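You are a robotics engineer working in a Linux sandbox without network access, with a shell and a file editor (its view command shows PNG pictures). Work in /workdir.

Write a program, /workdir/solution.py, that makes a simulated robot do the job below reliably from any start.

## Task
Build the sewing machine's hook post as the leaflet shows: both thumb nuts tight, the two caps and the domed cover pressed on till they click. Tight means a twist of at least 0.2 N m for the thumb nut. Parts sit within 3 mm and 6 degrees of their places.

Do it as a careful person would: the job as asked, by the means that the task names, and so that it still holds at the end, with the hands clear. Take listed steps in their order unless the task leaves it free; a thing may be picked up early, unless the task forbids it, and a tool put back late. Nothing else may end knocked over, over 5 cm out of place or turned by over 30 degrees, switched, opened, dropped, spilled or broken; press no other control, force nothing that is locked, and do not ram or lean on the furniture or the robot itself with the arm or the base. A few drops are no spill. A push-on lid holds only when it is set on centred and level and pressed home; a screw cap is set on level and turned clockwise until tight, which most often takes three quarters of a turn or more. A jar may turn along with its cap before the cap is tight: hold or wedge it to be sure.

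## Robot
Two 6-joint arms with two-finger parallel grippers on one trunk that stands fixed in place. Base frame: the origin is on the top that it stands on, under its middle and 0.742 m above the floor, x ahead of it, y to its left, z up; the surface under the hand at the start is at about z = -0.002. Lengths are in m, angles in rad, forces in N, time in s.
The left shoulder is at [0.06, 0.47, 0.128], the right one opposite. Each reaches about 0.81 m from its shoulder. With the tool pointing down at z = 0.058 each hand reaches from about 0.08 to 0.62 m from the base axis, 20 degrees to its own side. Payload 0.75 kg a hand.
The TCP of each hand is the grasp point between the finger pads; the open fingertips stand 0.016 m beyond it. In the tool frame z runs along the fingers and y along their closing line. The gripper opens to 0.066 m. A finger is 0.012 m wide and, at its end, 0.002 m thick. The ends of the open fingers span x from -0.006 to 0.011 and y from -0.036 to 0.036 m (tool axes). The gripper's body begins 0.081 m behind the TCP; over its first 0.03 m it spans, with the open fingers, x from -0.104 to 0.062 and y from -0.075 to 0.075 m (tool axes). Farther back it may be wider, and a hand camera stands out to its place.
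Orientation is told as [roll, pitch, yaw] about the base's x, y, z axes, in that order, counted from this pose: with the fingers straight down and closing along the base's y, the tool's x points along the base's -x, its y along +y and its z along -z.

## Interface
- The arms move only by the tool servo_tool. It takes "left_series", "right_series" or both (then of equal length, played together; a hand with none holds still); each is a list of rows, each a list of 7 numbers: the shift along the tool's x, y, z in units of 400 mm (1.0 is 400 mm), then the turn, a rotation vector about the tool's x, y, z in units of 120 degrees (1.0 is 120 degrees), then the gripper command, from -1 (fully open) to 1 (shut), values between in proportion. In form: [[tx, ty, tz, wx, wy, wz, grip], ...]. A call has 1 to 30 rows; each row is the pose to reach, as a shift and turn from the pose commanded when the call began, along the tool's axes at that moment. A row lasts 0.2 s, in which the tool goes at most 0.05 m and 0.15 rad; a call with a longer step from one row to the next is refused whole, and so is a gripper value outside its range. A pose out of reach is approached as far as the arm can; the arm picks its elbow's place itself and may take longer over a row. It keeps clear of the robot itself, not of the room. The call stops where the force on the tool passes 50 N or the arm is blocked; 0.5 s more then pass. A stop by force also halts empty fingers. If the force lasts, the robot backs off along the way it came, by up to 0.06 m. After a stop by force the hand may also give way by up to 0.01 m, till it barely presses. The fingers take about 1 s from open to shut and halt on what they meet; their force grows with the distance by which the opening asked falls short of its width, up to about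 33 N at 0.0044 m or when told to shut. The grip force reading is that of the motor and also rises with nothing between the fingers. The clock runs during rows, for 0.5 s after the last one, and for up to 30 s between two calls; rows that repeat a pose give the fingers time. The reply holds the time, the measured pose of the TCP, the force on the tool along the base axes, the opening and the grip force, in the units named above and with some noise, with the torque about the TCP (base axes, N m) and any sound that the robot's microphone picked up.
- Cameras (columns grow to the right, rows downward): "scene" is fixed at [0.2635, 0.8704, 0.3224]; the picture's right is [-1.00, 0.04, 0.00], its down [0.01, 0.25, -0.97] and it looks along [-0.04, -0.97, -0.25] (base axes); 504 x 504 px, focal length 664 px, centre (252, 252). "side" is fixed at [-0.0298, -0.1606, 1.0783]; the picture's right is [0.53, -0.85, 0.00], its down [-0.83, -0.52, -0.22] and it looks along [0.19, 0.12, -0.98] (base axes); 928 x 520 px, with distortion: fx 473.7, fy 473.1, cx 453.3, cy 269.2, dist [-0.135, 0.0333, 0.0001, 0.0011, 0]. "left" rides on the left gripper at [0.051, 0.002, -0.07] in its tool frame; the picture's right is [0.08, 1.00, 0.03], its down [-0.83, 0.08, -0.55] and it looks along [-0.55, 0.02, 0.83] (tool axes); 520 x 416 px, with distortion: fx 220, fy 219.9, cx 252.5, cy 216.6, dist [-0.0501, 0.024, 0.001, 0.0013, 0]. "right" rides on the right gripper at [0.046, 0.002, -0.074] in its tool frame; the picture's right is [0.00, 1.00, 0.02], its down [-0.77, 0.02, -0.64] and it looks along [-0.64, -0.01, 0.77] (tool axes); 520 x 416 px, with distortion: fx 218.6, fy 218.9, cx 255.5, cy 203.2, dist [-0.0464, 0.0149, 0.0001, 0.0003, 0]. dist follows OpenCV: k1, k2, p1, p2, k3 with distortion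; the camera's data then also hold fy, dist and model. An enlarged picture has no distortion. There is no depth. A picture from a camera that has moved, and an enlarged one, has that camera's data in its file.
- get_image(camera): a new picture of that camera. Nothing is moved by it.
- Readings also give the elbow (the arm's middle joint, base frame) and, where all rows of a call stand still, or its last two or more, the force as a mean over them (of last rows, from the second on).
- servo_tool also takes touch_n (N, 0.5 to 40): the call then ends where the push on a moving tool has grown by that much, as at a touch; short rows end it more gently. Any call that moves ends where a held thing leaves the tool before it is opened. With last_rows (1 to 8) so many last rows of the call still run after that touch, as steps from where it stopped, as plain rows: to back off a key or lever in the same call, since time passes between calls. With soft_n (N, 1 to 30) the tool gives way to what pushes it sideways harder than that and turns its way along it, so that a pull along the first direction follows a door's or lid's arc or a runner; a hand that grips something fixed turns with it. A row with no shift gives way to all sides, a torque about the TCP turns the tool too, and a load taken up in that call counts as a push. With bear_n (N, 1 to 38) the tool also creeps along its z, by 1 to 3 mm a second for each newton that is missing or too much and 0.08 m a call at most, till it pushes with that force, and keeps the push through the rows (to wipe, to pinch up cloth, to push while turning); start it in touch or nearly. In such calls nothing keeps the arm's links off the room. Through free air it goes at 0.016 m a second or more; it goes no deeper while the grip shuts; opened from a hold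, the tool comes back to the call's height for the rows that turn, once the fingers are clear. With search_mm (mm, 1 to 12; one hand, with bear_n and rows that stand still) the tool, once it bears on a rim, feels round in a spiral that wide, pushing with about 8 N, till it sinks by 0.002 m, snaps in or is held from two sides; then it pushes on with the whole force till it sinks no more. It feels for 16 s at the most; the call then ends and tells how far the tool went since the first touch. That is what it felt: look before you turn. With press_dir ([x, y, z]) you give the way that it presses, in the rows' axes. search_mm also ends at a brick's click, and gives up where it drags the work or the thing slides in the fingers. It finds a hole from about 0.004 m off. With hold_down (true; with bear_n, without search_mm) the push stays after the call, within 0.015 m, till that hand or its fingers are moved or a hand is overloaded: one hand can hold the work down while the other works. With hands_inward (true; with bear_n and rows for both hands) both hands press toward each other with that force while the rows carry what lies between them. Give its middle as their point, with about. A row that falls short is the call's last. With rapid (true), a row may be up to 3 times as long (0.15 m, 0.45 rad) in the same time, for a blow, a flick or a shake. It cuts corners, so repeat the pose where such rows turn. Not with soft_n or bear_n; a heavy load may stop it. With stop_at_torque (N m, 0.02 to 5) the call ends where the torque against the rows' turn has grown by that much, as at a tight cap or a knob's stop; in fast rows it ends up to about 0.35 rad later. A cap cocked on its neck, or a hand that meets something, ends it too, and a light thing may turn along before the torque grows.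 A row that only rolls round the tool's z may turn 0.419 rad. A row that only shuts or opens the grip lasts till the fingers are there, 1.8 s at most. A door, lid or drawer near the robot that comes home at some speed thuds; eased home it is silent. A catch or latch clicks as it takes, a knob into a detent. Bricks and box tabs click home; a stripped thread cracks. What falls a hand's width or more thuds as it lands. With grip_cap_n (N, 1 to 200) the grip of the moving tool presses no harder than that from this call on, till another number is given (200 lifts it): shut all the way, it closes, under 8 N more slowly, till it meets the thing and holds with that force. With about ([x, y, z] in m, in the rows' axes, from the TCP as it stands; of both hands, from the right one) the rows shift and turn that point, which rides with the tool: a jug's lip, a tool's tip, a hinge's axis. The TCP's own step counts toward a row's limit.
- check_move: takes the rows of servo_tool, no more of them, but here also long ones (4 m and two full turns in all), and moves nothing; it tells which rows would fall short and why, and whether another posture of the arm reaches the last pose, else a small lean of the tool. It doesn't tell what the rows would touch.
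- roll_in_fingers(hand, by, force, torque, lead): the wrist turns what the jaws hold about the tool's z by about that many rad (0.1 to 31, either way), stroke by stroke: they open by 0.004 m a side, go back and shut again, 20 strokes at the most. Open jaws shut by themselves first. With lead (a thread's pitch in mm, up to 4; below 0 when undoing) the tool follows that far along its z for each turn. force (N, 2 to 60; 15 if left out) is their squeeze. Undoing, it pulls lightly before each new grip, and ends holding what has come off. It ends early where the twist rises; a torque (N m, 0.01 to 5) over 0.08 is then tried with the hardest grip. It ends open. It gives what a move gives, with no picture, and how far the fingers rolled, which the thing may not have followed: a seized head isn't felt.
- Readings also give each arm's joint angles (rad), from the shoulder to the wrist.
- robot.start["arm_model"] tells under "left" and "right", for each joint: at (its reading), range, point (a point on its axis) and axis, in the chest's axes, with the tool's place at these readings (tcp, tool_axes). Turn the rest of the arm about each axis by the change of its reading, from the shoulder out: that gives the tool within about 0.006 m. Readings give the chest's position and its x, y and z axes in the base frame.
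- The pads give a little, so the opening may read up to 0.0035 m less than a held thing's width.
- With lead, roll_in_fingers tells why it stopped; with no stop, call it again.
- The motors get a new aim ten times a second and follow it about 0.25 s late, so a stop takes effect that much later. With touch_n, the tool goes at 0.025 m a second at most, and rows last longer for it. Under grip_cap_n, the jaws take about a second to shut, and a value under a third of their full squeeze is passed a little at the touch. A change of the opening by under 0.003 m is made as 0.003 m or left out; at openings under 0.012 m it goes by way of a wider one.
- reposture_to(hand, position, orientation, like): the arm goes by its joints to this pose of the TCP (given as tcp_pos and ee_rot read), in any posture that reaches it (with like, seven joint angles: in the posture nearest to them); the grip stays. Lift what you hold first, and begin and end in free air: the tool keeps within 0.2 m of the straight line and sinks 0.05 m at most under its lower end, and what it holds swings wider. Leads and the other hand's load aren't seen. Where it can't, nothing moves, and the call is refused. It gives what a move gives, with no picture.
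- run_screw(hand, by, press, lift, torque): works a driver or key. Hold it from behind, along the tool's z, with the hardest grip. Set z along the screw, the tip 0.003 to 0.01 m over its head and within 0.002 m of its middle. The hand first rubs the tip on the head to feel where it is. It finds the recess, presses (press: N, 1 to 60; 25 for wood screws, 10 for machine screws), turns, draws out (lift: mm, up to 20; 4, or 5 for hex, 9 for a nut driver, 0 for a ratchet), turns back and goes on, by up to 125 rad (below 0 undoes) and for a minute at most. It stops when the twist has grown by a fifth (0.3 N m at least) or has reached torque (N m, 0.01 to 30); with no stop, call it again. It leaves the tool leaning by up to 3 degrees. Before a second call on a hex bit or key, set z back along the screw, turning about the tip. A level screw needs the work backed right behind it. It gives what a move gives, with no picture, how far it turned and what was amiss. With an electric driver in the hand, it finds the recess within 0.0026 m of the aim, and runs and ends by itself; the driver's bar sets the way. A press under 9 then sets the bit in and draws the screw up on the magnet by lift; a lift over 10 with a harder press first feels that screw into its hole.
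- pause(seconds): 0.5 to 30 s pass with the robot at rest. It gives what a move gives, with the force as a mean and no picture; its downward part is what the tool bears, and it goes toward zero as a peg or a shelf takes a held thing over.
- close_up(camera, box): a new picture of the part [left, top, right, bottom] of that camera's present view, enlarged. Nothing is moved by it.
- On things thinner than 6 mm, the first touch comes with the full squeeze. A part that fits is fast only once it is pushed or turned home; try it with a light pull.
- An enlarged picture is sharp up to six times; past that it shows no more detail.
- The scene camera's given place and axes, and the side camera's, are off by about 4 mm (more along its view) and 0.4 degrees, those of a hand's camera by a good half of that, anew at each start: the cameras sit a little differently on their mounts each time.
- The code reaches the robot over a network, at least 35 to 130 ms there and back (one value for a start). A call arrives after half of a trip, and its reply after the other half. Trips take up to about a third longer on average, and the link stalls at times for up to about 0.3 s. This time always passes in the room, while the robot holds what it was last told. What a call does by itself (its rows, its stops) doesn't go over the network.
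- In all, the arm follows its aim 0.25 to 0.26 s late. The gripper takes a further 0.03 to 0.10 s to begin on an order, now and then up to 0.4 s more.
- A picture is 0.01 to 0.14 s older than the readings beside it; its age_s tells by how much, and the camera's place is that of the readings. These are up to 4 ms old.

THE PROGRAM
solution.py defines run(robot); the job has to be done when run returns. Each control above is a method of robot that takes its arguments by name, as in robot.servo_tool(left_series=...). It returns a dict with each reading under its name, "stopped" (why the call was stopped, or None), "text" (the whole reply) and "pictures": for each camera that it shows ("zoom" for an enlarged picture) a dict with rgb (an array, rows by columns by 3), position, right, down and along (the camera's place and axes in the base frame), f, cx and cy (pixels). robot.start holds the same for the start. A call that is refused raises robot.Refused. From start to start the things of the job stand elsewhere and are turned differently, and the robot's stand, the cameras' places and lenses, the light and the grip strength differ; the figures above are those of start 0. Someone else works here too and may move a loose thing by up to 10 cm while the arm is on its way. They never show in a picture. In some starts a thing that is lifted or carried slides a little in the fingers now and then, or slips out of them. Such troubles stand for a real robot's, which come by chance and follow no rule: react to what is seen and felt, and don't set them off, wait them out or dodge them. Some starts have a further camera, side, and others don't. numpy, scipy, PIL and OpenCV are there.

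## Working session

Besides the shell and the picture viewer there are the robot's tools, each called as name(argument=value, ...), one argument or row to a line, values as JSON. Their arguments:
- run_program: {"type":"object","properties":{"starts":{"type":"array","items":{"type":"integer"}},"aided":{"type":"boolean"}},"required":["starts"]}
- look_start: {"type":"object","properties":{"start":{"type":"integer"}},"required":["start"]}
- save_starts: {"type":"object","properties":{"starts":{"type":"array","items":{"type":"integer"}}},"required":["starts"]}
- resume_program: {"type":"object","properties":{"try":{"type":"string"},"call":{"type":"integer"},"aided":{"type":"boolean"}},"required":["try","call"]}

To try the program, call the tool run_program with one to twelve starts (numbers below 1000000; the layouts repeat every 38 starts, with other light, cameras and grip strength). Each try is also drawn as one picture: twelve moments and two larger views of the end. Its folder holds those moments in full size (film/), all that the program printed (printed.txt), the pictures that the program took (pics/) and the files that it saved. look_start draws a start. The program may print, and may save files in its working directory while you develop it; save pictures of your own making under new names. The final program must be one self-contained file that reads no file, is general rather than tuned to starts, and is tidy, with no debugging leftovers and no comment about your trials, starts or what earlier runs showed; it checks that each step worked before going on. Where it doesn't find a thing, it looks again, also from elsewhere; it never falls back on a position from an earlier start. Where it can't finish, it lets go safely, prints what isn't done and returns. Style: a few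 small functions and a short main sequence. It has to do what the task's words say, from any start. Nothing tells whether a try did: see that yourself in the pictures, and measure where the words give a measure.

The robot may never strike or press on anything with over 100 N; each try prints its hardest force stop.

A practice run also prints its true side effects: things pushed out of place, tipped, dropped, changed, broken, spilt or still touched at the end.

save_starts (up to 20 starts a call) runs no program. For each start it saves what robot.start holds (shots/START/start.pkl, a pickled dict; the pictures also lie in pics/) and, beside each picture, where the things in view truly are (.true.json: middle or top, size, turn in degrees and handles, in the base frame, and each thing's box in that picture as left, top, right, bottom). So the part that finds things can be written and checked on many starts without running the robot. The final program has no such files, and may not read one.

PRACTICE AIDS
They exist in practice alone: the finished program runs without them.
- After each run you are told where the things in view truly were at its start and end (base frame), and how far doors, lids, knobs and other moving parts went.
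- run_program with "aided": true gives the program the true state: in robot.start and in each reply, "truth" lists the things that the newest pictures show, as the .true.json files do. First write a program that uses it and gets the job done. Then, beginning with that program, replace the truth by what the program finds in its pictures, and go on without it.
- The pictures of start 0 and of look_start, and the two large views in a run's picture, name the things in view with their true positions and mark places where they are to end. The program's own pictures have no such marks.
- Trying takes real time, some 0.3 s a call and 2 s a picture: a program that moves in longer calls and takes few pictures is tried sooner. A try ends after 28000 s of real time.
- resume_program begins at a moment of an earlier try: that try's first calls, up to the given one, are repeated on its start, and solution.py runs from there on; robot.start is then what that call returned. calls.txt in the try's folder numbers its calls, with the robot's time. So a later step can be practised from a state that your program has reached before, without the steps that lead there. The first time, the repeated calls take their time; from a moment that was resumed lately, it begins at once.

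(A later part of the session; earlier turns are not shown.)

```bash
cd /workdir && cat dev/src/a_head.py dev/src/b_shape.py dev/src/c_parts.py dev/src/d_vision.py
```

```text
"""Builds the sewing machine's hook post with two arms and their hand cameras."""
import itertools
from contextlib import suppress
from dataclasses import dataclass, replace
from functools import lru_cache
import resource, pickle, time, traceback  #D

import cv2
import numpy as np
from numpy.linalg import inv, norm
from scipy.optimize import least_squares
from scipy.spatial import ConvexHull
from scipy.spatial.transform import Rotation

MM, DEG = 1e-3, np.pi / 180
X, Y, Z = np.eye(3)
DOWN = np.diag([-1.0, 1, -1])


class Trouble(Exception):
    """A step did not work out."""


class Lost(Trouble):
    """A part is not where it was thought to be, and has to be looked for."""

    def __init__(self, thing, what):
        super().__init__(f"the {thing.name} {what}")
        thing.astray = True


def thrice(action, *arguments):
    """Give an action three chances."""
    for _ in range(2):
        with suppress(Trouble):
            return action(*arguments)
    return action(*arguments)


# ---------------------------------------------------------------- poses

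def pose(place=(0, 0, 0), turn=(0, 0, 0)):
    """A 4 x 4 pose from a place and a rotation vector or matrix."""
    turn, result = np.asarray(turn, float), np.eye(4)
    result[:3, :3] = turn if turn.ndim == 2 else cv2.Rodrigues(turn)[0]
    result[:3, 3] = place
    return result


def carry(by, points):
    """Points moved by one pose, or by each of a stack of poses."""
    points = np.asarray(points, float)
    shift = by[..., :3, 3] if points.ndim == 1 else by[..., None, :3, 3]
    return points @ np.swapaxes(by[..., :3, :3], -1, -2) + shift


def gap(a, b):
    """The shift and the rotation vector that lead from pose b to pose a."""
    return np.r_[a[:3, 3] - b[:3, 3], Rotation.from_matrix(a[:3, :3] @ b[:3, :3].T).as_rotvec()]


def nudge(start, step):
    """A pose shifted and turned about its own origin; the reverse of gap."""
    return pose(start[:3, 3] + step[:3], pose(turn=step[3:])[:3, :3] @ start[:3, :3])


def raised(start, height):
    return pose(Z * height) @ start


def between(a, b, pace):
    """Poses that lead straight from a to b, a row apart."""
    step = gap(b, a)
    count = int(max(norm(step[:3]) / pace, norm(step[3:]) / 0.14)) + 1
    return [nudge(a, step * (k + 1) / count) for k in range(count)]


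def unit(v):
    return v / np.maximum(norm(v, axis=-1, keepdims=True), 1e-12)


def swing(a, b):
    """The shortest rotation vector that takes direction a to direction b."""
    axis = np.cross(a, b)
    return unit(axis) * np.arctan2(norm(axis), a @ b)


def spread(shift_mm, turn_deg):
    """Six standard deviations of a pose."""
    return np.r_[np.broadcast_to(shift_mm, 3) * MM, np.broadcast_to(turn_deg, 3) * DEG]


# ---------------------------------------------------------------- shapes

class Shape:
    """Short pieces of edge (middle, run, the two faces' normals) and signed convex solids."""

    def __init__(self, edges, solids):
        self.edges, self.solids = edges, solids

    def __add__(self, other):
        return Shape(np.concatenate([self.edges, other.edges]), self.solids + other.solids)

    def moved(self, by=np.eye(4), scale=1.0):
        edges = self.edges * np.array([scale, scale, 1, 1])[:, None] @ by[:3, :3].T
        edges[:, 0] += by[:3, 3]
        back = inv(by)
        return Shape(edges, [(sign, planes * [1, 1, 1, scale] @ back, carry(by, corners * scale))
                             for sign, planes, corners in self.solids])

    def at(self, *places):
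        copies = [self.moved(pose(np.array(p) * MM)) for p in places]
        return sum(copies[1:], copies[0])

    def blank(self):
        """The same bulk with no edges to look for."""
        return Shape(self.edges[:0], self.solids)

    @property
    def corners(self):
        return np.concatenate([corners for _, _, corners in self.solids])

    def balls(self):
        """Small balls spread over the edges."""
        points = self.edges[:, 0]
        first = np.unique(np.floor(points / (10 * MM)), axis=0, return_index=True)[1]
        return np.c_[points[first], np.full(len(first), MM)]

    def distance(self, points, far):
        """At least how far each point is from the shape, up to far."""
        result, corners = np.full(len(points), far), self.corners
        near = np.flatnonzero(((points > corners.min(0) - far) & (points < corners.max(0) + far)).all(1))
        for sign, planes, corners in self.solids:
            if sign > 0 and len(near):
                middle = corners.mean(0)
                to_ball = norm(points[near] - middle, axis=1) - norm(corners - middle, axis=1).max()
                to_faces = (planes[:, :3] @ points[near].T + planes[:, 3:]).max(0)
                result[near] = np.minimum(result[near], np.maximum(to_ball, to_faces))
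        return result

    def facing(self, eye):
        """Which edges show from the eye as an outline or a crease, if nothing hides them."""
        middle, _, one, two = self.edges.transpose(1, 0, 2)
        sight = eye[..., None, :] - middle
        a, b = (sight * one).sum(-1) > 0, (sight * two).sum(-1) > 0
        return (a != b) | (a & ((one * two).sum(-1) < 0.8))

    def thickness(self, points, eye):
        """How much material lies between each point and the eye."""
        total, length = np.zeros(len(points)), norm(eye - points, axis=1)
        rays = (points - eye) / length[:, None]
        for sign, planes, corners in self.solids:
            middle = corners.mean(0)
            reach = ((middle - eye) ** 2).sum() - ((corners - middle) ** 2).sum(1).max()
            near = np.flatnonzero((rays @ (middle - eye)) ** 2 > reach)
            rate = rays[near] @ planes[:, :3].T + 1e-12
            meet = -(planes[:, :3] @ eye + planes[:, 3]) / rate
            enter = np.where(rate < 0, meet, 0).max(1, initial=0)
            leave = np.minimum(np.where(rate > 0, meet, 9).min(1), length[near])
            total[near] += sign * np.maximum(leave - enter, 0)
        return total


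def loft(rings):
    """A skin over rings of corners (mm) that run up the outside and down the inside."""
    rings = np.array(rings, float) * MM
    ahead = np.roll(rings, -1, 1)
    faces = unit(np.cross(ahead[:-1] - rings[1:], ahead[1:] - rings[:-1]))
    heights, lid = rings[:, 0, 2], np.broadcast_to(Z, rings[:1].shape)
    skin = np.concatenate([lid if heights[0] == heights.max() else -lid, faces,
                           -lid if heights[-1] == heights[0] else lid])
    lines = np.concatenate([np.stack([rings, ahead, skin[:-1], skin[1:]], 2),
                            np.stack([rings[:-1], rings[1:], faces, np.roll(faces, 1, 1)], 2)])
    edges = []
    for a, b, one, two in lines.reshape(-1, 4, 3):
        count = int(norm(b - a) / (2.7 * MM)) + 1 if one @ two < 0.99999 else 0
        edges += [[a + (b - a) * (k + 0.5) / count, (b - a) / count, one, two] for k in range(count)]
    solids = [hull(np.concatenate([low, high]), np.sign(high[0, 2] - low[0, 2]))
              for low, high in zip(rings, rings[1:]) if abs(high[0, 2] - low[0, 2]) > 0.2 * MM]
    return Shape(np.array(edges), solids)


def hull(corners, sign=1):
    return sign, np.unique(ConvexHull(corners).equations.round(7), axis=0), corners


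def bulk_of(*clouds):
    """A shape without edges that wraps each cloud of corners."""
    return Shape(np.zeros((0, 4, 3)), [hull(corners) for corners in clouds])


def lathe(*profile, sides=48):
    """A turned shape from (radius, height) pairs."""
    angles = np.arange(sides) * 2 * np.pi / sides
    return loft([[(-r * np.sin(a), r * np.cos(a), z) for a in angles] for r, z in profile])


def block(*levels, cut=0.0):
    """A box-like shape from (half length, half width, height) levels, its corners cut."""
    def ring(x, y, z):
        half = [(x, cut - y), (x, y - cut), (x - cut, y), (cut - x, y)] if cut else [(x, -y), (x, y)]
        return [(s * u, s * v, z) for s in (1, -1) for u, v in half]
    return loft([ring(*level) for level in levels])


def mark(flat, weight=1):
    """A painted outline on an upward face."""
    flat.edges[:, 2:] = 0.8 * Z
    return flat.at(*[(0, 0, 0)] * weight)


def seam(radius, height):
    """A line around a turned part."""
    ring = lathe((radius, height))
    ring.edges[:, 2:] = 0.8 * unit(ring.edges[:, :1] * [1, 1, 0])
    return ring


# ---------------------------------------------------------------- the parts (mm, at nominal size)

def shaft(length):
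    return lathe((3, 0), (4.9, 2), (4.9, 24), (13.3, 24), (13.3, 34), (4.9, 34), (4.9, length - 2), (3, length), sides=32)


HUB = mark(lathe((2.9, 3), sides=16))
PLATE = (block((135, 45, 0), (135, 45, 7)).blank() + block((108, 38, 7), (108, 38, 29), cut=8)
         + (lathe((9, 29), (8.2, 28.3)).blank() + lathe((8.2, 28.3), (8.2, 10))).at((19, 0, 0), (-19, 0, 0))
         + lathe((3, 29), (3, 47.5), (2, 49.1), sides=24).at((82, 0, 0), (-82, 0, 0))
         + lathe((5.32, 7), (5.32, 11.1), sides=6).at(*itertools.product((122, -122), (28, -28), [0]))
         + mark(block((16.52, 3.74, 29))).at((28.44, -31.71, 0)))

SHAPES = {
    "plate": PLATE,
    "bush": lathe((7.1, 0), (7.95, 0.8), (7.95, 18), (11.5, 18), (11.5, 26.5), (11, 27), (6.2, 27), (5.15, 26), (5.15, 0)),
    "long shaft": shaft(154.5),
    "short shaft": shaft(136),
    "column": block((39, 21, 0), (39, 21, 115), (35.2, 17.2, 114.4), (35.2, 17.2, 0))
    + (block((29, 21, 0), (29, 21, 7.4)).at((68, 0, 0), (-68, 0, 0))
       + lathe((3.45, 7.4), (3.45, 0), sides=24).at((82, 0, 0), (-82, 0, 0))),
    "nut": lathe((9, 0), (9, 13), (13.3, 13), (13.3, 25), (3.3, 25), (3.3, 0)) + mark(lathe((3.3, 25)), weight=2),
    "head plate": block((34.8, 16.8, 0), (34.8, 16.8, 6)).blank() + block((40, 21, 6), (40, 21, 16), cut=2)
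    + block((13, 18, 16), (13, 18, 30), (4.5, 14.6, 30), (3.5, 13.6, 29), (3.5, 13.6, 19)).at((-22, 0, 0))
    + lathe((16.3, 16), (16.3, 20), (12.2, 20), (11.4, 19.2), (11.4, 16), (5.6, 16), (5.6, 0)).at((19, 0, 0)),
    "bearing": lathe((11, 0), (11, 6.5), (10.5, 7), (6.05, 7), (5.25, 6.1), (5.25, 0))
    + mark(lathe((9.3, 7)) + lathe((7.1, 7)), weight=2),
    "hook": lathe((16, 0), (16, 15.6), (15.6, 16), (13.85, 16), (13.05, 15.2), (13.05, 11))
    + lathe((2.7, 11), (2.7, 26), (1.7, 27), sides=24) + seam(16, 11),
    "bobbin": lathe((12.5, 0), (12.5, 1.1), (11.9, 1.1), (11.9, 9.9), (12.5, 9.9), (12.4, 11), (3.4, 11), (3.4, 0)),
    "bobbin cap": lathe((13.5, 0), (13.5, 8)) + lathe((13.4, 8), (4, 9), sides=16).blank(),
    "wheel": lathe((12.7, -3), (12.7, 3)) + HUB + HUB.moved(pose(turn=X * np.pi)),
    "needle cap": block((13, 18, 0), (13, 18, 14.4), (3.95, 14, 14.4), (3.95, 14, 0))
    + mark(lathe((1.25, 14.4), sides=12)).at((8.5, 0, 0), (-8.5, 0, 0)),
    "dome": lathe((20.8, 0), (20.8, 40.1), (19, 45.5), (15.3, 49), (9.1, 51.5), (0.1, 52.5),
                  (0.1, 40), (17.1, 40), (17.1, 1.2), (18.35, 0)) + seam(20.8, 40.1),
    "shaft block": block((75, 30, 0), (75, 30, 30)),
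    "wheel block": block((30, 25, 0), (30, 25, 14), (3.8, 14, 14), (3.8, 14, 6)),
}

LEAFLET = loft([[(200, 0, 0), (200, 183, 0), (-200, 183, 0), (-200, 0, 0)],
                [(200, 178, 252), (200, 183, 252), (-200, 183, 252), (-200, 178, 252)]])
MATS = block((163, 111, -15), (163, 111, 1)).at((0, 470, 0), (0, -470, 0)).blank()
TRUNK = (block((100, 100, 0), (100, 100, 21), cut=55).at((60, 470, 0), (60, -470, 0))
         + lathe((72, 0), (72, 85), (55, 150), sides=12).at((60, 470, 0), (60, -470, 0))
         + block((70, 55, 0), (70, 55, 72)).at((-70, 470, 0), (-70, -470, 0))
         + lathe((57, -15), (57, 60), (45, 105), sides=16)
         + lathe((25, 80), (25, 800), sides=8).moved(pose([0.025, 0, 0], -20 * DEG * Y))).blank()
NO_GO = TRUNK + (lathe((116, 0), (116, 95), sides=24) + lathe((65, 92), (65, 230), sides=12)).at((60, 470, 0), (60, -470, 0)).blank()
HEADROOM = block((900, 900, -10), (900, 900, 170)).blank()
FINGERTIP = loft([[(15.4, 2.7, -20), (15.4, 16.4, -20), (-14.7, 19.5, -20), (-14.7, 3.3, -20)],
                  [(8, 0, 16), (8, 1.3, 16), (-2, 1.3, 16), (-2, 0, 16)]])
FINGERTIP.edges = FINGERTIP.edges[FINGERTIP.edges[:, 0, 2] > -15 * MM]
FINGER = loft([[(28, 5, -55), (28, 28, -55), (-29, 28, -55), (-29, 5, -55)],
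               [(28, 4, -40), (28, 27, -40), (-24, 27, -40), (-24, 4, -40)],
               [(18.5, 3, -30), (18.5, 24, -30), (-20, 24, -30), (-20, 3, -30)],
               [(8.7, -0.5, 16.5), (8.7, 2, 16.5), (-2.7, 2, 16.5), (-2.7, -0.5, 16.5)]]).blank()


def both_fingers(finger, opening):
    one = finger.moved(pose(Y * opening / 2))
    return one + one.moved(np.diag([1.0, -1, 1, 1]))


# ---------------------------------------------------------------- seeing

class View:
    """An undistorted picture, the pose of its camera, and what stands in its way."""

    def __init__(self, picture, camera, screens=()):
        self.rgb, self.f, self.camera = picture["rgb"], picture["f"], camera
        self.centre = np.array([picture["cx"], picture["cy"]]) - 0.5
        self.size = np.array(self.rgb.shape[1::-1])
        self.screens = [s.moved(inv(camera)) for s in screens]

    @property
    @lru_cache(1)
    def tone(self):
        return cv2.GaussianBlur(self.rgb.astype(np.float32), (0, 0), 0.6)

    @property
    def eye(self):
        return self.camera[:3, 3]

    def project(self, points):
        local = (points - self.eye) @ self.camera[:3, :3]
        return local[..., :2] / np.maximum(local[..., 2:], MM) * self.f + self.centre

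    def hit(self, pixel, point, normal=Z):
        """Where a pixel's ray meets the plane through a point."""
        ray = self.camera[:3, :3] @ np.r_[(pixel - self.centre) / self.f, 1]
        return self.eye + ray * ((point - self.eye) @ normal) / (ray @ normal)

    def inside(self, pixels, margin=3):
        return ((pixels > margin) & (pixels < self.size - 1 - margin)).all(-1)

    def shows(self, points, shapes):
        """Which points lie in the picture and are hidden by none of the shapes."""
        seen = self.inside(self.project(points))
        for screen in self.screens:
            seen[seen] = screen.thickness(carry(inv(self.camera), points[seen]), np.zeros(3)) < 0.5 * MM
        for shape in shapes:
            seen[seen] = shape.thickness(points[seen], self.eye) < 0.5 * MM
        return seen

    def visible(self, shape, others=()):
        seen = shape.facing(self.eye)
        seen[seen] = self.shows(shape.edges[seen, 0], [shape, *others])
        return seen

    def misses(self, shape, others):
        """Whether the others hide nearly all that would show of a shape."""
        return self.visible(shape, others).sum() < 0.25 * self.visible(shape).sum()

    def strokes(self, middle, run):
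        """Pixel, direction and length in the picture of pieces of edge."""
        step = self.project(middle + run / 2) - self.project(middle - run / 2)
        return self.project(middle), unit(step), norm(step, axis=-1)

    def crossings(self, pixels, along, reach):
        """Offsets and strengths of the picture's edges across each stroke."""
        steps = np.arange(-reach - 2, reach + 3)
        line = pixels[:, None] + steps[:, None] * (along[:, None, ::-1] * [-1, 1])
        left, middle, right = (cv2.remap(self.tone, (line + k * along[:, None]).astype(np.float32), None,
                                         cv2.INTER_LINEAR, borderMode=cv2.BORDER_REPLICATE) for k in (-2, 0, 2))
        mean = (left + middle + right) / 3
        slope = norm(mean[:, 2:] - mean[:, :-2], axis=2) / 2
        askew = norm(right - left, axis=2)[:, 2:-2] / 4
        before, here, after = slope[:, :-2], slope[:, 1:-1], slope[:, 2:]
        peak = (here >= before) & (here > after)
        offset = steps[2:-2] + peak * (after - before) / np.maximum(4 * here - 2 * before - 2 * after, 1e-6)
        faint = FAINT * (mean[:, 2:-2].mean(2) + 20)
        return offset, peak * here ** 2 / (here ** 2 + faint + 4 * askew ** 2)


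FAINT = 0.06


@dataclass
class Match:
    pose: np.ndarray
    quality: float
    information: np.ndarray
    length: float


def fit(views, shape, start, doubt, others=(), blur=6.0):
    """Refine a shape's pose until its edges lie on those of the pictures.

    doubt holds the start pose's standard deviations along and about the shape's own axes.
    """
    now, prior = start, np.diag(np.asarray(doubt, float) ** -2)
    finest = max(0.8, 0.2 * MM * views[0].f / norm(views[0].eye - start[:3, 3]))
    widths = np.geomspace(blur, finest, max(2, int(np.log2(blur) * 1.5) + 1))
    for stage, width in enumerate(widths):
        if stage in (0, len(widths) // 2):
            placed = shape.moved(now)
            chosen = [(v, shape.edges[v.visible(placed, others)]) for v in views]
        probes = [Probe(v, edges, now, int(3 * width) + 2) for v, edges in chosen if len(edges) > 5]
        if not probes:
            return Match(start, 0.0, np.zeros((6, 6)), 0.0)
        for _ in range(4):
            slopes, misses, weights, lengths = map(np.concatenate, zip(*(p.pull(now, width) for p in probes)))
            pulls = slopes.T * weights * np.minimum(lengths, 12) / 12 / width ** 2
            information = pulls @ slopes
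            step = np.linalg.solve(information + prior, pulls @ misses + prior @ gap(inv(now) @ start, np.eye(4)))
            now = now @ pose(step[:3], step[3:])
    return Match(now, weights @ lengths / lengths.sum(), information, lengths.sum())


class Probe:
    """The edges that one picture offers near those of a shape."""

    def __init__(self, view, edges, start, reach):
        self.view, self.points = view, edges[:, 0]
        self.pixels, along, self.lengths = view.strokes(carry(start, self.points), edges[:, 1] @ start[:3, :3].T)
        self.across = along[:, ::-1] * [-1, 1]
        self.offsets, self.strengths = view.crossings(self.pixels, along, reach)

    def pull(self, now, width):
        """For each piece of edge: its slope against the pose, its miss, its weight and its length."""
        view, rows = self.view, np.arange(len(self.points))
        relative = inv(view.camera) @ now
        local = carry(relative, self.points)
        depth = np.maximum(local[:, 2:], MM)
        flat = local[:, :2] / depth
        misses = self.offsets - ((flat * view.f + view.centre - self.pixels) * self.across).sum(1)[:, None]
        weights = self.strengths * np.exp(-0.5 * (misses / (1.3 * width)) ** 2)
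        best = weights.argmax(1)
        slope = np.c_[self.across, -(self.across * flat).sum(1)] * view.f / depth @ relative[:3, :3]
        return np.c_[slope, np.cross(self.points, slope)], misses[rows, best], weights[rows, best], self.lengths


def camera_pose(picture):
    axes = np.column_stack([picture[k] for k in ("right", "down", "along")])
    return pose(picture["position"], Rotation.from_matrix(axes).as_matrix())


def overlay(view, shapes, others=(), k=1):  #D
    im = np.ascontiguousarray((255 * (view.rgb[..., ::-1] / 255.) ** 0.7).astype(np.uint8))  #D
    im = cv2.resize(im, None, fx=k, fy=k, interpolation=cv2.INTER_CUBIC)  #D
    for i, s in enumerate(shapes):  #D
        e = s.edges[view.visible(s, [o for o in [*shapes, *others] if o is not s])]  #D
        for a, b in zip(view.project(e[:, 0] - e[:, 1] * .2), view.project(e[:, 0] + e[:, 1] * .2)):  #D
            cv2.line(im, tuple((((a + .5) * k - .5) * 16).astype(int)), tuple((((b + .5) * k - .5) * 16).astype(int)), [(0, 0, 255), (255, 0, 255), (0, 255, 255), (255, 128, 0)][i % 4], 1, cv2.LINE_AA, 4)  #D
    return im  #D


@lru_cache(2)
def edge_map(view, slack):
    """How well each of eight directions matches an edge, on a grid that is slack pixels wide."""
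    small = cv2.resize(view.tone, None, fx=1 / slack, fy=1 / slack, interpolation=cv2.INTER_AREA)
    dx, dy = (cv2.Sobel(small, -1, *order) / 8 for order in ((1, 0), (0, 1)))
    energy = [((dy * np.cos(a) - dx * np.sin(a)) ** 2).sum(2) for a in np.arange(8, dtype=np.float32) * np.pi / 8]
    faint = 3 * FAINT * (small.mean(2) + 20)
    return np.array([cv2.GaussianBlur(e / (e + faint + 6 * energy[k - 4]), (0, 0), 0.6) for k, e in enumerate(energy)])


def sweep(view, shape, guesses, reach, slack, others=(), plane=Z, keep=3):
    """Slide each guessed pose by up to reach pixels along a plane; the best (score, pose) pairs."""
    maps, span = edge_map(view, slack), int(np.ceil(reach / slack))
    maps = np.pad(maps, ((0, 0), (2 * span + 1,) * 2, (2 * span + 1,) * 2), constant_values=0.15)
    windows = np.lib.stride_tricks.sliding_window_view(maps, (2 * span + 1,) * 2, (1, 2))
    results, middle = [], shape.edges[:, 0].mean(0)
    for guess in guesses:
        eye = carry(inv(guess), view.eye)
        edges = shape.edges[shape.facing(eye)]
        lengths = norm(np.cross(edges[:, 1], unit(eye - middle)), axis=1).cumsum()
        edges = edges[np.searchsorted(lengths, np.linspace(0, lengths[-1], 200, endpoint=False))]
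        edges = edges[shape.thickness(edges[:, 0], eye) < 0.5 * MM]
        for other in others:
            edges = edges[other.thickness(carry(guess, edges[:, 0]), view.eye) < 0.5 * MM]
        pixels, along, _ = view.strokes(carry(guess, edges[:, 0]), edges[:, 1] @ guess[:3, :3].T)
        direction = np.rint(np.arctan2(along[:, 1], along[:, 0]) * 8 / np.pi).astype(int) % 8
        u, v = np.clip((pixels + 0.5) // slack + span + 1, 0, np.array(windows.shape[2:0:-1]) - 1).astype(int).T
        scores = windows[direction, v, u].sum(0) / (len(u) + 3)
        shift = (np.array(np.unravel_index(scores.argmax(), scores.shape))[::-1] - span) * slack
        old = carry(guess, middle)
        results.append((scores.max(), pose(view.hit(view.project(old) + shift, old, plane) - old) @ guess))
    return sorted(results, key=lambda r: -r[0])[:keep]
```

```bash
cd /workdir && cat dev/src/e_arm.py dev/src/f_bench.py
```

```text
# ---------------------------------------------------------------- one arm

WIDE = 66 * MM
STIFFNESS = np.array([43, 265, 227, 78, 37, 10.4])
ROW_UNITS = np.repeat([0.4, 120 * DEG], 3)
FINGER_BALLS = np.array([(x, y, z, r) for xs, y, z, r in [
    ((-3.5, 1.5, 6.5), 1.7, 14.3, 1.7), ((-3, 7), 3, 9, 3), ((-2, 7), 6, 0, 5), ((-5, 8), 10, -12, 7),
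    ((-9, 9), 13, -27, 9), ((-17, 0, 17), 16, -46, 11), ((-9, 9), 17, -65, 11)] for x in xs]) * MM
HAND_BALLS = np.array([(x, y, -83, 11) for x in (-9, 9) for y in range(-66, 67, 22)]
                      + [(x, y, -96, 6) for x in (-26, 26) for y in (-50, -25, 0, 25, 50)]
                      + [(51, 0, -82, 14), (-93, 0, -113, 25), (-66, 0, -120, 22), (-10, 0, -120, 28),
                         (0, 0, -160, 34), (0, 0, -200, 34)]) * MM


def turns(axis, angles):
    return Rotation.from_rotvec(np.reshape(angles, (-1, 1)) * axis).as_matrix().reshape(*np.shape(angles), 3, 3)


class Arm:
    """An arm and its camera. Poses are true ones; the errors of the readings are kept apart."""

    def __init__(self, robot, side):
        self.robot, self.side, self.clicked = robot, side, False
        model, used = robot.start["arm_model"][side], [0, 1, 3, 4, 5, 6]
        points = np.array([model["point"][k] for k in (1, 3, 5)] + [model["tcp"]]) + robot.start["chest position"]
        self.shoulder, self.links = points[0], norm(np.diff(points, axis=0), axis=1)
        self.note(robot.start)
        zero = (self.solve(self.read) - np.array(model["at"])[used]) * [0, 1, 1, 0, 1, 0]
        self.limits = np.array(model["range"])[used].T + zero + [[0.12], [-0.12]]
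        self.limits[0, [2, 4]] = 0.42, 0.25
        self.lens = robot.start["pictures"][side]
        self.given_mount = self.mount = inv(self.read) @ camera_pose(self.lens)
        self.errors, self.fix = np.zeros((5, 6)), np.eye(4)
        self.aim, self.jaws = self.read, WIDE
        self.load, self.grasp, self.held_width = None, None, None

    def chain(self, joints):
        """Hand poses, elbows and wrists for joint angles."""
        q = np.moveaxis(joints, -1, 0)
        upper = turns(Z, q[0]) @ turns(Y, q[1])
        fore = upper @ turns(Y, q[2])
        hand = np.broadcast_to(np.eye(4), (*q.shape[1:], 4, 4)).copy()
        hand[..., :3, :3] = fore @ turns(X, q[3]) @ turns(Y, q[4]) @ turns(X, q[5]) @ turns(Y, np.pi / 2)
        elbow = self.shoulder + upper[..., 0] * self.links[0]
        wrist = elbow + fore[..., 0] * self.links[1]
        hand[..., :3, 3] = wrist + hand[..., :3, 2] * self.links[2]
        return hand, elbow, wrist

    def solve(self, hand):
        """Joint angles for hand poses, elbow up."""
        a, b, c = self.links
        x, y, z = np.moveaxis(hand[..., :3, 3] - hand[..., :3, 2] * c - self.shoulder, -1, 0)
        bend = np.arccos(np.clip((x * x + y * y + z * z - a * a - b * b) / (2 * a * b), -1, 1))
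        pitch = -np.arctan2(z, np.hypot(x, y)) - np.arctan2(b * np.sin(bend), a + b * np.cos(bend))
        m = turns(Y, -pitch - bend) @ turns(Z, -np.arctan2(y, x)) @ hand[..., :3, :3] @ turns(Y, -np.pi / 2)
        return np.stack([np.arctan2(y, x), pitch, bend, np.arctan2(m[..., 1, 0], -m[..., 2, 0]),
                         np.arccos(np.clip(m[..., 0, 0], -1, 1)), np.arctan2(m[..., 0, 1], m[..., 0, 2])], -1)

    def ease(self, joints):
        """How far (rad) the joints are from their limits, and the wrist from standing right over the shoulder."""
        outreach = np.cos(joints[..., 1:3].cumsum(-1)) @ self.links[:2]
        return np.minimum(np.minimum(joints - self.limits[0], self.limits[1] - joints).min(-1), 5 * (outreach - 0.07))

    def error(self, q):
        return sum(e * term for e, term in zip(self.errors, (1, np.sin(q), np.cos(q), np.sin(2 * q), np.cos(2 * q))))

    def true(self, read):
        q = self.solve(read)
        return self.fix @ self.chain(q + self.error(q))[0]

    def as_read(self, hand):
        """The joint readings that go with a hand pose."""
        q = self.solve(inv(self.fix) @ hand)
        return q - self.error(q - self.error(q))

    @property
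    def lag(self):
        """How far the joints trail their aim."""
        return self.solve(self.aim) - self.solve(self.read)

    def give(self, point):
        """How the aim for a point of the hand must shift and turn, per metre down, for it to press straight down."""
        q, at = self.solve(self.hand), pose(point)
        slopes = np.array([gap(hand @ at, self.hand @ at) for hand in self.chain(q + 1e-4 * np.eye(6))[0]])
        step = slopes[:, 2] / STIFFNESS @ slopes
        return -step / step[2]

    def trimmed(self, goal, point):
        """The goal, tipped a little about a point, so that the wrist rather than the sticky big joints makes small moves."""
        tip, wrist = carry(goal, point), -self.links[2] * Z
        lever, outward = carry(goal, wrist) - tip, unit((carry(goal, wrist) - self.shoulder) * [1, 1, 0])
        turn = np.cross(lever, outward) * (carry(self.hand, wrist) - tip - lever).dot(outward) / (lever @ lever)
        return pose(tip, unit(turn) * min(norm(turn), 0.7 * DEG)) @ pose(-tip) @ goal

    @property
    def hand(self):
        return self.true(self.read)

    @property
    def opening(self):
        return self.reply[self.side + "_width"]

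    @property
    def force(self):
        return np.array(self.reply.get(self.side + "_mean force", self.reply[self.side + "_force"]))

    @property
    def torque(self):
        return np.array(self.reply[self.side + "_ft_torque"])

    def balls(self, joints, opening, load=None):
        """Centres and radii of balls that fill the fingers, the hand, the load and the forearm."""
        finger = FINGER_BALLS + [0, opening / 2, 0, 0]
        local = np.concatenate([np.c_[finger, finger * [1, -1, 1, 1]].reshape(-1, 4), HAND_BALLS] + ([load.balls()] if load else []))
        hand, elbow, wrist = self.chain(joints)
        forearm = np.moveaxis(np.linspace(elbow, wrist, 6, endpoint=False), 0, -2)
        return np.concatenate([carry(hand, local[:, :3]), forearm], -2), np.r_[local[:, 3], [40 * MM] * 6]

    def bulk(self, whole=True, hand=None):
        """The arm as an obstacle, with or without its hand."""
        hand, elbow, wrist = self.chain(self.solve(self.hand if hand is None else hand))
        cube = np.array(list(itertools.product((-1, 1), repeat=3))) * 35 * MM
        outline = carry(hand, np.array([(x, y * s, z) for s in (-1, 1) for x, y, z in [
            (0, 38, 16), (28, 60, -45), (-28, 60, -45), (65, 10, -80), (20, 75, -85), (-20, 75, -85),
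            (-115, 22, -95), (-115, 22, -135), (35, 35, -220), (-35, 35, -220)]]) * MM)
        return bulk_of(np.r_[self.shoulder + cube, elbow + cube], np.r_[elbow + cube, wrist + cube], *[outline] * whole)

    def call(self, control, **arguments):
        """Use one of the robot's controls, and listen for a click meanwhile."""
        try:
            reply = control(**arguments)
        except self.robot.Refused as refusal:
            raise Trouble(f"the robot refused: {refusal}") from refusal
        self.clicked |= any(sound in reply["text"] for sound in ("click", "snap"))
        DBG.log('heard', reply['text'].split('heard')[1][:30]) if 'heard' in reply['text'] else 0  #D
        return reply

    def note(self, reply):
        self.reply = reply
        turn = Rotation.from_euler("xyz", reply[self.side + "_ee_rot"]).as_matrix() @ DOWN
        self.read = pose(reply[self.side + "_tcp_pos"], turn)

    def send(self, poses, hold=0, lag=None, **options):
        """Lead the hand through the poses, the joints' aim keeping its lead or taking a new one; False if stopped short."""
        lags = np.linspace(self.lag, self.lag if lag is None else lag, len(poses) + 1)[1:]
        aims = [self.aim, *self.chain(self.as_read(np.array(poses)) + lags)[0]]
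        aims = [p for a, b in zip(aims, aims[1:]) for p in between(a, b, 45 * MM)]
        while aims:
            steps = (gap(inv(self.aim) @ p, np.eye(4)) / ROW_UNITS for p in aims[:30 - hold])
            rows = [[*map(float, step), float(np.clip(1 - 2 * self.jaws / WIDE, -1, 1))]
                    for step in itertools.takewhile(lambda s: norm(s[:3]) < 1 and norm(s[3:]) < 1, steps)]
            aim, aims = aims[len(rows) - 1], aims[len(rows):]
            rows += rows[-1:] * (0 if aims else hold)
            self.note(self.call(self.robot.servo_tool, **{self.side + "_series": rows}, **options))
            stopped = self.reply["stopped"] or "out of reach" in self.reply["text"]
            self.aim = self.read if stopped else aim
            DBG.call(self, len(rows), options)  #D
            if self.load and self.opening < self.held_width - 3 * MM:
                raise Lost(self.unload(), "has slipped out of the fingers")
            if stopped:
                return False
        return True

    def unload(self):
        thing, self.load = self.load, None
        thing.pose = self.hand @ self.grasp
        return thing

    def slide(self, goal, pace=20 * MM, **options):
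        """Go straight to a pose, by about so much a row, starting and ending softly."""
        start = self.hand
        shares = np.sin(np.linspace(0, np.pi / 2, len(between(start, goal, pace)) * 3 // 2 + 4)[1:]) ** 2
        return self.send([nudge(start, gap(goal, start) * share) for share in shares], **options)

    def settle(self, goal, slack, point=np.zeros(3), below=2.5 * MM):
        """Come down on a pose, making up for the joints' friction until a point of the hand is within slack."""
        at = pose(point)
        for attempt in range(12):
            miss = gap(self.trimmed(goal, point) @ at, self.hand @ at)
            DBG.log('  settle', miss * 1e3, self.force, self.lag * 1e3) if slack < MM else 0  #D
            if norm(miss[:2]) < slack * (1 + attempt / 10) and -slack < miss[2] < below and norm(miss[3:]) < 15 * slack:
                return
            if norm(miss[:3]) > 8 * MM:
                miss = gap(goal @ at, self.hand @ at)
            miss[:2] *= 0.8 if attempt else 1
            miss[2] = miss[2] * (miss[2] > below) if miss[2] > 0 else min(0.8 * miss[2], miss[2] + 2 * MM)
            self.slide(nudge(self.hand @ at, miss) @ inv(at), 6 * MM)
            if self.reply["stopped"] or self.force[2] > 18 and miss[2] < 0:
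                break
        if norm(gap(goal @ at, self.hand @ at)[:3]) > 2 * slack + 2.5 * below:
            raise Trouble("the hand does not get to its place")

    def set_jaws(self, opening, **options):
        self.jaws = opening
        self.send([self.hand], **options)

    def close_up(self, low, high):
        box = [int(round(v)) for v in (*low, *high)]
        picture = self.call(self.robot.close_up, camera=self.side, box=box)["pictures"]["zoom"]
        self.read = camera_pose(picture) @ inv(self.given_mount)
        return picture

    def view(self, picture):
        return View(picture, self.hand @ self.mount, [both_fingers(FINGER, self.opening).moved(self.hand)])

    def look(self, points=None, margin=12.0):
        """An enlarged picture of the points, or of all that the camera sees."""
        size = np.array(self.lens["rgb"].shape[1::-1])
        low, high = np.zeros(2), size
        if points is not None:
            local = carry(inv(self.hand @ self.mount), points)
            flat = local[:, :2] / np.maximum(local[:, 2:], MM)
            square = np.minimum((flat ** 2).sum(1, keepdims=True), 2.5)
            bent = flat * (1 + self.lens["dist"][0] * square + self.lens["dist"][1] * square ** 2)
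            pixels = bent * self.lens["f"] + [self.lens["cx"], self.lens["cy"]]
            low, high = np.clip(pixels.min(0) - margin, 0, size), np.clip(pixels.max(0) + margin, 0, size)
        half = size * np.clip(((high - low) / size).max(), 1 / 6, 1) / 2
        middle = np.clip((low + high) / 2, half, size - half)
        return self.view(self.close_up(middle - half, middle + half))

    def look_around(self):
        """All that the camera sees, pieced together from nine enlarged pictures at one exposure."""
        size, whole = np.array(self.lens["rgb"].shape[1::-1]), {key: 3 * self.lens[key] for key in ("f", "cx", "cy")}
        canvas = np.zeros((*3 * size[::-1], 3), np.uint8)
        for corner, share in [((0, 0), 1), *((c, 0.36) for c in itertools.product((0, 0.32, 0.64), repeat=2))]:
            tile = self.close_up(size * corner, size * corner + share * size)
            k = whole["f"] / tile["f"]
            warp = np.c_[k * np.eye(2), [whole[key] - 0.5 - k * (tile[key] - 0.5) for key in ("cx", "cy")]]
            piece, cover = (cv2.warpAffine(image, warp, 3 * size) for image in (tile["rgb"], np.ones(tile["rgb"].shape[:2])))
            piece, old = piece[cover > 0.99], canvas[cover > 0.99]
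            canvas[cover > 0.99] = 0.8 * piece if share == 1 else np.minimum(piece * old.mean(0) / piece.mean(0) + 0.5, 255)
        return self.view(dict(whole, rgb=canvas))


# ---------------------------------------------------------------- the bench

@dataclass(eq=False)
class Thing:
    name: str
    shape: Shape
    pose: np.ndarray
    seat: np.ndarray = None
    rise: float = 25 * MM
    astray: bool = False
    handled: bool = False
    stuck: bool = False

    @property
    def body(self):
        return self.shape.moved(self.pose)

    @property
    def middle(self):
        corners = self.shape.corners
        return carry(self.pose, (corners.min(0) + corners.max(0)) / 2)

    def overlaps(self, other):
        allowed = -4 * MM if "block" in self.name + other.name else 3 * MM
        return any(a.shape.distance(carry(inv(a.pose), [b.middle]), 0.1)[0] < allowed for a, b in [(self, other), (other, self)])

    def matches(self, other):
        cosines = (self.pose * other.pose)[:3, 2 * (self.name in ROUND):3].sum(0)
        return self.name == other.name and norm(self.middle - other.middle) < 12 * MM and cosines.min() > 0.97


class Bench:
    """What is known of the work: the plate, the parts on it, and the loose things around it."""

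    def __init__(self, robot):
        if RESUME: return  #D
        self.arms = [Arm(robot, side) for side in ("left", "right")]
        self.random = np.random.default_rng(0)
        self.scale, self.origin, self.leaflet, self.active = 1.0, None, None, None
        self.built, self.loose, self.sightings, self.letdowns, self.mirages = [], [], [], [], []
        self.unseen = [HEADROOM]

    @property
    def level(self):
        return self.origin[2, 3]

    @property
    def known(self):
        return [t for t in self.built + self.loose if not t.astray]

    @property
    def clicked(self):
        return any(arm.clicked for arm in self.arms)

    def shape(self, name):
        return SHAPES[name].moved(scale=self.scale)

    def screens(self, but=()):
        """What may stand in a camera's way."""
        return [TRUNK, *filter(None, [self.leaflet]), *(t.body.blank() for t in self.known if t not in but)]

    def obstacles(self, arm, but=()):
        room = block((900, 700, -50), (900, 700, 0)) + block((900, 50, 0), (900, 50, 900)).at((0, 425, 0))
        leaflet = self.leaflet or LEAFLET.moved(self.origin @ pose(0.14 * Y), 1.25)
        things = [t.body for t in self.known if t not in but]
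        return [room.moved(self.origin), leaflet, NO_GO, *self.unseen, *things,
                *(other.bulk() for other in self.arms if arm and other is not arm)]


def gaps(arm, joints, obstacles, opening=WIDE, load=None):
    """The room around each ball of the arm and its load, in each posture."""
    centres, radii = arm.balls(joints, opening, load)
    points = centres.reshape(-1, 3)
    distance = np.min([shape.distance(points, 0.08) for shape in obstacles], axis=0)
    return distance.reshape(centres.shape[:-1]) - radii


def clearance(*args):
    return gaps(*args).min(-1)


def route(bench, arm, goal):
    """A smooth way through joint space to a hand pose that keeps clear of everything."""
    ends = arm.solve(np.array([arm.hand, goal]))
    obstacles = bench.obstacles(arm, [arm.load])
    load = arm.load.shape.moved(arm.grasp) if arm.load else None
    t = np.linspace(0, 1, 41)[:, None]
    line, waves = ends[0] + t * (ends[1] - ends[0]), np.sin(np.pi * t * [1, 2, 3])
    at_ends, eased = clearance(arm, ends, obstacles, arm.opening, load), min(0, arm.ease(ends).min())

    def judge(bends):
        joints = line + waves @ bends
        hands = arm.chain(joints)[0][..., :3, 3]
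        away = norm(hands[:, :, None] - hands[:, None, [0, -1]], axis=-1)
        wanted = np.minimum(30 * MM, (at_ends + 0.15 * away).min(-1))
        lack = np.maximum(wanted - clearance(arm, joints, obstacles, arm.opening, load), 0)
        lack += 0.2 * np.maximum(eased - arm.ease(joints), 0)
        length = (np.diff(joints, axis=1) ** 2 @ [3, 3, 2, 1, 1, 0.5]).sum(1)
        return lack.mean(1) + 0.2 * lack.max(1) + 0.002 * length, lack.max(1)

    bends = np.zeros((7, 3, 6))
    bends[:, :, 1] = -np.outer([0, 0.05, 0.1, 0.2, 0.3, 0.45, 0.6], [1, 0, 0.25])
    for attempt in range(40):
        cost, lack = judge(bends)
        best, lack = bends[cost.argmin()], lack[cost.argmin()]
        if lack < (2 + 0.2 * attempt) * MM:
            t = np.linspace(0, 1, 400)[:, None]
            DBG.log('route', attempt, lack * 1e3) if attempt > 5 else 0  #D
            return ends[0] + t * (ends[1] - ends[0]) + np.sin(np.pi * t * [1, 2, 3]) @ best
        bends = best + bench.random.normal(size=(16, 3, 6)) * np.linspace(0, 0.25, 16)[:, None, None] / [[1], [2], [3]]
    raise Trouble("no clear way for the arm")


def travel(bench, arm, goal):
    """Bring the hand to a pose by a clear way."""
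    arm.fix = np.eye(4)
    for _ in range(3):
        joints = route(bench, arm, goal)
        hands = arm.chain(joints)[0]
        shifts = norm(np.diff(hands[:, :3, 3], axis=0), axis=1)
        twists = norm(np.diff(hands[:, :3, :3], axis=0), axis=(1, 2)) / np.sqrt(2)
        effort = np.r_[0, np.max([shifts / 0.035, twists / 0.13, abs(np.diff(joints, axis=0)).max(1) / 0.16], 0).cumsum()]
        marks = np.linspace(0, effort[-1], int(effort[-1]) + 2)[1:]
        if arm.send(hands[np.searchsorted(effort, marks - 1e-9)], hold=2) or norm(gap(goal, arm.hand) / spread(25, 8)) < 1:
            return
    raise Trouble("the arm was stopped on its way")


def vantages(bench, arm, targets, near, far, slant):
    """Reachable, clear hand poses from which the camera sees each target, so far off the fingers' direction."""
    count = len(targets)
    sight = turns(Y, -slant) @ Z
    lean = Rotation.from_rotvec(bench.random.normal(size=(count, 3)) * [0.45, 0.45, 0]).as_matrix()
    hands = np.tile(np.eye(4), (count, 1, 1))
    hands[:, :3, :3] = lean @ turns(Z, bench.random.uniform(0, 2 * np.pi, count)) @ DOWN @ turns(Y, slant)
    sights = arm.mount[:3, 3] + bench.random.uniform(near, far, (count, 1)) * sight
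    hands[:, :3, 3] = targets - np.einsum("nij,nj->ni", hands[:, :3, :3], sights)
    hands = hands[arm.ease(arm.solve(hands)) > 0.1]
    stands = [other.bulk(hand=home(other)) for other in bench.arms if other is not arm]
    return hands[clearance(arm, arm.solve(hands), [*bench.obstacles(None), *stands]) > 25 * MM]


def home(arm):
    return pose(arm.shoulder + [0.2, 0, 0.16], DOWN)


def parked(arm):
    return norm(gap(home(arm), arm.hand)[:3]) < 0.04


def take_turn(bench, arm=None):
    """Clear the bench for one arm: any other folds away in front of its own shoulder."""
    for other in bench.arms:
        if other is not arm and not parked(other):
            travel(bench, other, home(other))
    bench.active = arm


# ---------------------------------------------------------------- calibration

def find_fingers(arm):
    """Correct the camera's place on the hand by where it sees the fingertips."""
    tips = both_fingers(FINGERTIP, arm.opening)
    view = arm.look(carry(arm.hand, tips.edges[tips.edges[:, 0, 2] > 0, 0]))
    view.screens, ahead = [], view.camera[:3, 2]
    guesses = sweep(view, tips, [pose(ahead * d * MM) @ arm.hand for d in range(-8, 9)], 40, 3, plane=ahead)
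    match = max((fit([view], tips, guess, spread(2.5, 0.15)) for _, guess in guesses), key=lambda m: m.quality)
    DBG.log('fingers', arm.side, match.quality, gap(inv(arm.hand) @ match.pose, np.eye(4)) * 1e3)  #D
    if match.quality > 0.55:
        arm.mount = inv(match.pose) @ view.camera
    arm.seen_mount = arm.mount


def find_plate(bench):
    """A first pose of the plate, from whichever hand sees it best."""
    for pitch, x in (0.1, 0.27), (-0.1, 0.27), (0.25, 0.24), (0, 0.33), (0, 0.2):
        matches = []
        for arm in sorted(bench.arms, key=lambda arm: abs(arm.hand[1, 3])):
            side = np.sign(arm.shoulder[1])
            arm.slide(pose([x, 0.14 * side, 0.29], turns(X, -0.3 * side) @ turns(Y, pitch) @ DOWN), 25 * MM)
            view = arm.look()
            places = [view.hit(view.size * [u, 0.22], np.zeros(3)) for u in (0.25, 0.5, 0.75)]
            guesses = [pose(p, Z * a * DEG) for p in places for a in range(0, 360, 4)]
            for _, guess in sweep(view, PLATE, guesses, 90, 3, keep=6):
                matches += [fit([view], PLATE, guess @ pose(turn=Z * a), spread(20, 4), blur=8) for a in (0, np.pi)]
        best = max(matches, key=lambda m: m.quality * min(m.length / 600, 1))
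        DBG.log('plate', best.quality, best.length, gap(best.pose, np.eye(4)))  #D
        if best.quality > 0.65:
            return pose(best.pose[:3, 3], Z * np.arctan2(best.pose[1, 0], best.pose[0, 0]))
    raise Trouble("the base plate is not to be seen")


def sight_plate(bench, arm):
    """Measure the plate from where the hand is, and renew the calibration."""
    plate, first = bench.shape("plate"), sum(s[0] is arm for s in bench.sightings) < 2
    view = arm.look(carry(bench.origin, plate.corners), 40 if first else 5)
    guesses = [bench.origin @ pose(turn=Z * a * DEG) for a in (range(-12, 13, 3) if first else [0])]
    match = max((fit([view], plate, guess, spread(15, 4 if first else 1.5), blur=8)
                 for _, guess in sweep(view, plate, guesses, 75, 3)), key=lambda m: m.quality)
    DBG.keep('sight', view, pose=match.pose, scale=bench.scale, side=arm.side, read=arm.read, mount=arm.seen_mount)  #D
    DBG.log('sight', arm.side, match.quality, gap(match.pose, bench.origin) * 1e3)  #D
    if match.quality > 0.65:
        weight = np.linalg.cholesky(inv(inv(match.information + np.eye(6)) + np.diag(spread(0.2, 0.05) ** 2))).T
        seen = inv(view.camera) @ match.pose
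        bench.sightings.append((arm, arm.read, pose(seen[:3, 3] / bench.scale, seen[:3, :3]), weight))
        adjust(bench)


def adjust(bench):
    """The joint errors, camera mounts, plate pose and size of the parts that best explain all sightings."""
    start, sizes = bench.origin, np.array([0.04, 0.004, 0.004, 0.003, 0.003])[:, None]

    def misfit(x):
        bench.origin, bench.scale = nudge(start, np.r_[x[:3], 0, 0, x[3]] * 0.01), 1 + 0.05 * x[4]
        misses = [x[4:], [(bench.level + 0.005) / 0.006]]
        for arm, own in zip(bench.arms, x[5:].reshape(2, 6, 6)):
            step = own[5] * spread(0.4, 0.25)
            arm.errors, arm.mount = own[:5] * sizes, pose(step[:3], step[3:]) @ arm.seen_mount
            sightings = [s[1:] for s in bench.sightings if s[0] is arm]
            if sightings:
                reads, seen, weights = map(np.array, zip(*sightings))
                seen[:, :3, 3] *= bench.scale
                off = inv(bench.origin) @ arm.true(reads) @ arm.mount @ seen
                off = np.einsum("nij,nj->ni", weights, np.c_[off[:, :3, 3], Rotation.from_matrix(off[:, :3, :3]).as_rotvec()])
                misses.append((off / (1 + (off / 4) ** 2) ** 0.25).ravel())
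        return np.concatenate(misses)

    misfit(least_squares(misfit, np.zeros(77), max_nfev=25).x)
    bench.built = [Thing("plate", bench.shape("plate"), bench.origin, bench.origin)]


def calibrate(bench):
    """Learn where each hand truly is by looking at the plate in many postures."""
    for arm in bench.arms:
        find_fingers(arm)
    bench.origin = find_plate(bench)
    for arm in bench.arms:
        sight_plate(bench, arm)
    for arm in bench.arms:
        take_turn(bench, arm)
        hands = vantages(bench, arm, [bench.origin[:3, 3]] * 1500, 0.22, 0.46, 7 * DEG)
        joints, visited = arm.solve(hands) * [3, 2, 2, 1, 1, 0.4], [arm.solve(arm.hand) * [3, 2, 2, 1, 1, 0.4]]
        chosen = []
        for _ in range(7):
            chosen.append(norm(joints[:, None] - np.array(visited), axis=2).min(1).argmax())
            visited.append(joints[chosen[-1]])
        for k in sorted(chosen, key=lambda k: joints[k, 5]):
            with suppress(Trouble):
                travel(bench, arm, hands[k])
                sight_plate(bench, arm)
        if sum(s[0] is arm for s in bench.sightings) < 4:
            raise Trouble(f"the {arm.side} hand could not be calibrated")
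    DBG.log('calibrated', bench.scale, gap(bench.origin, np.eye(4)) * 1e3, [a.errors[0] * 1e3 for a in bench.arms])  #D
```

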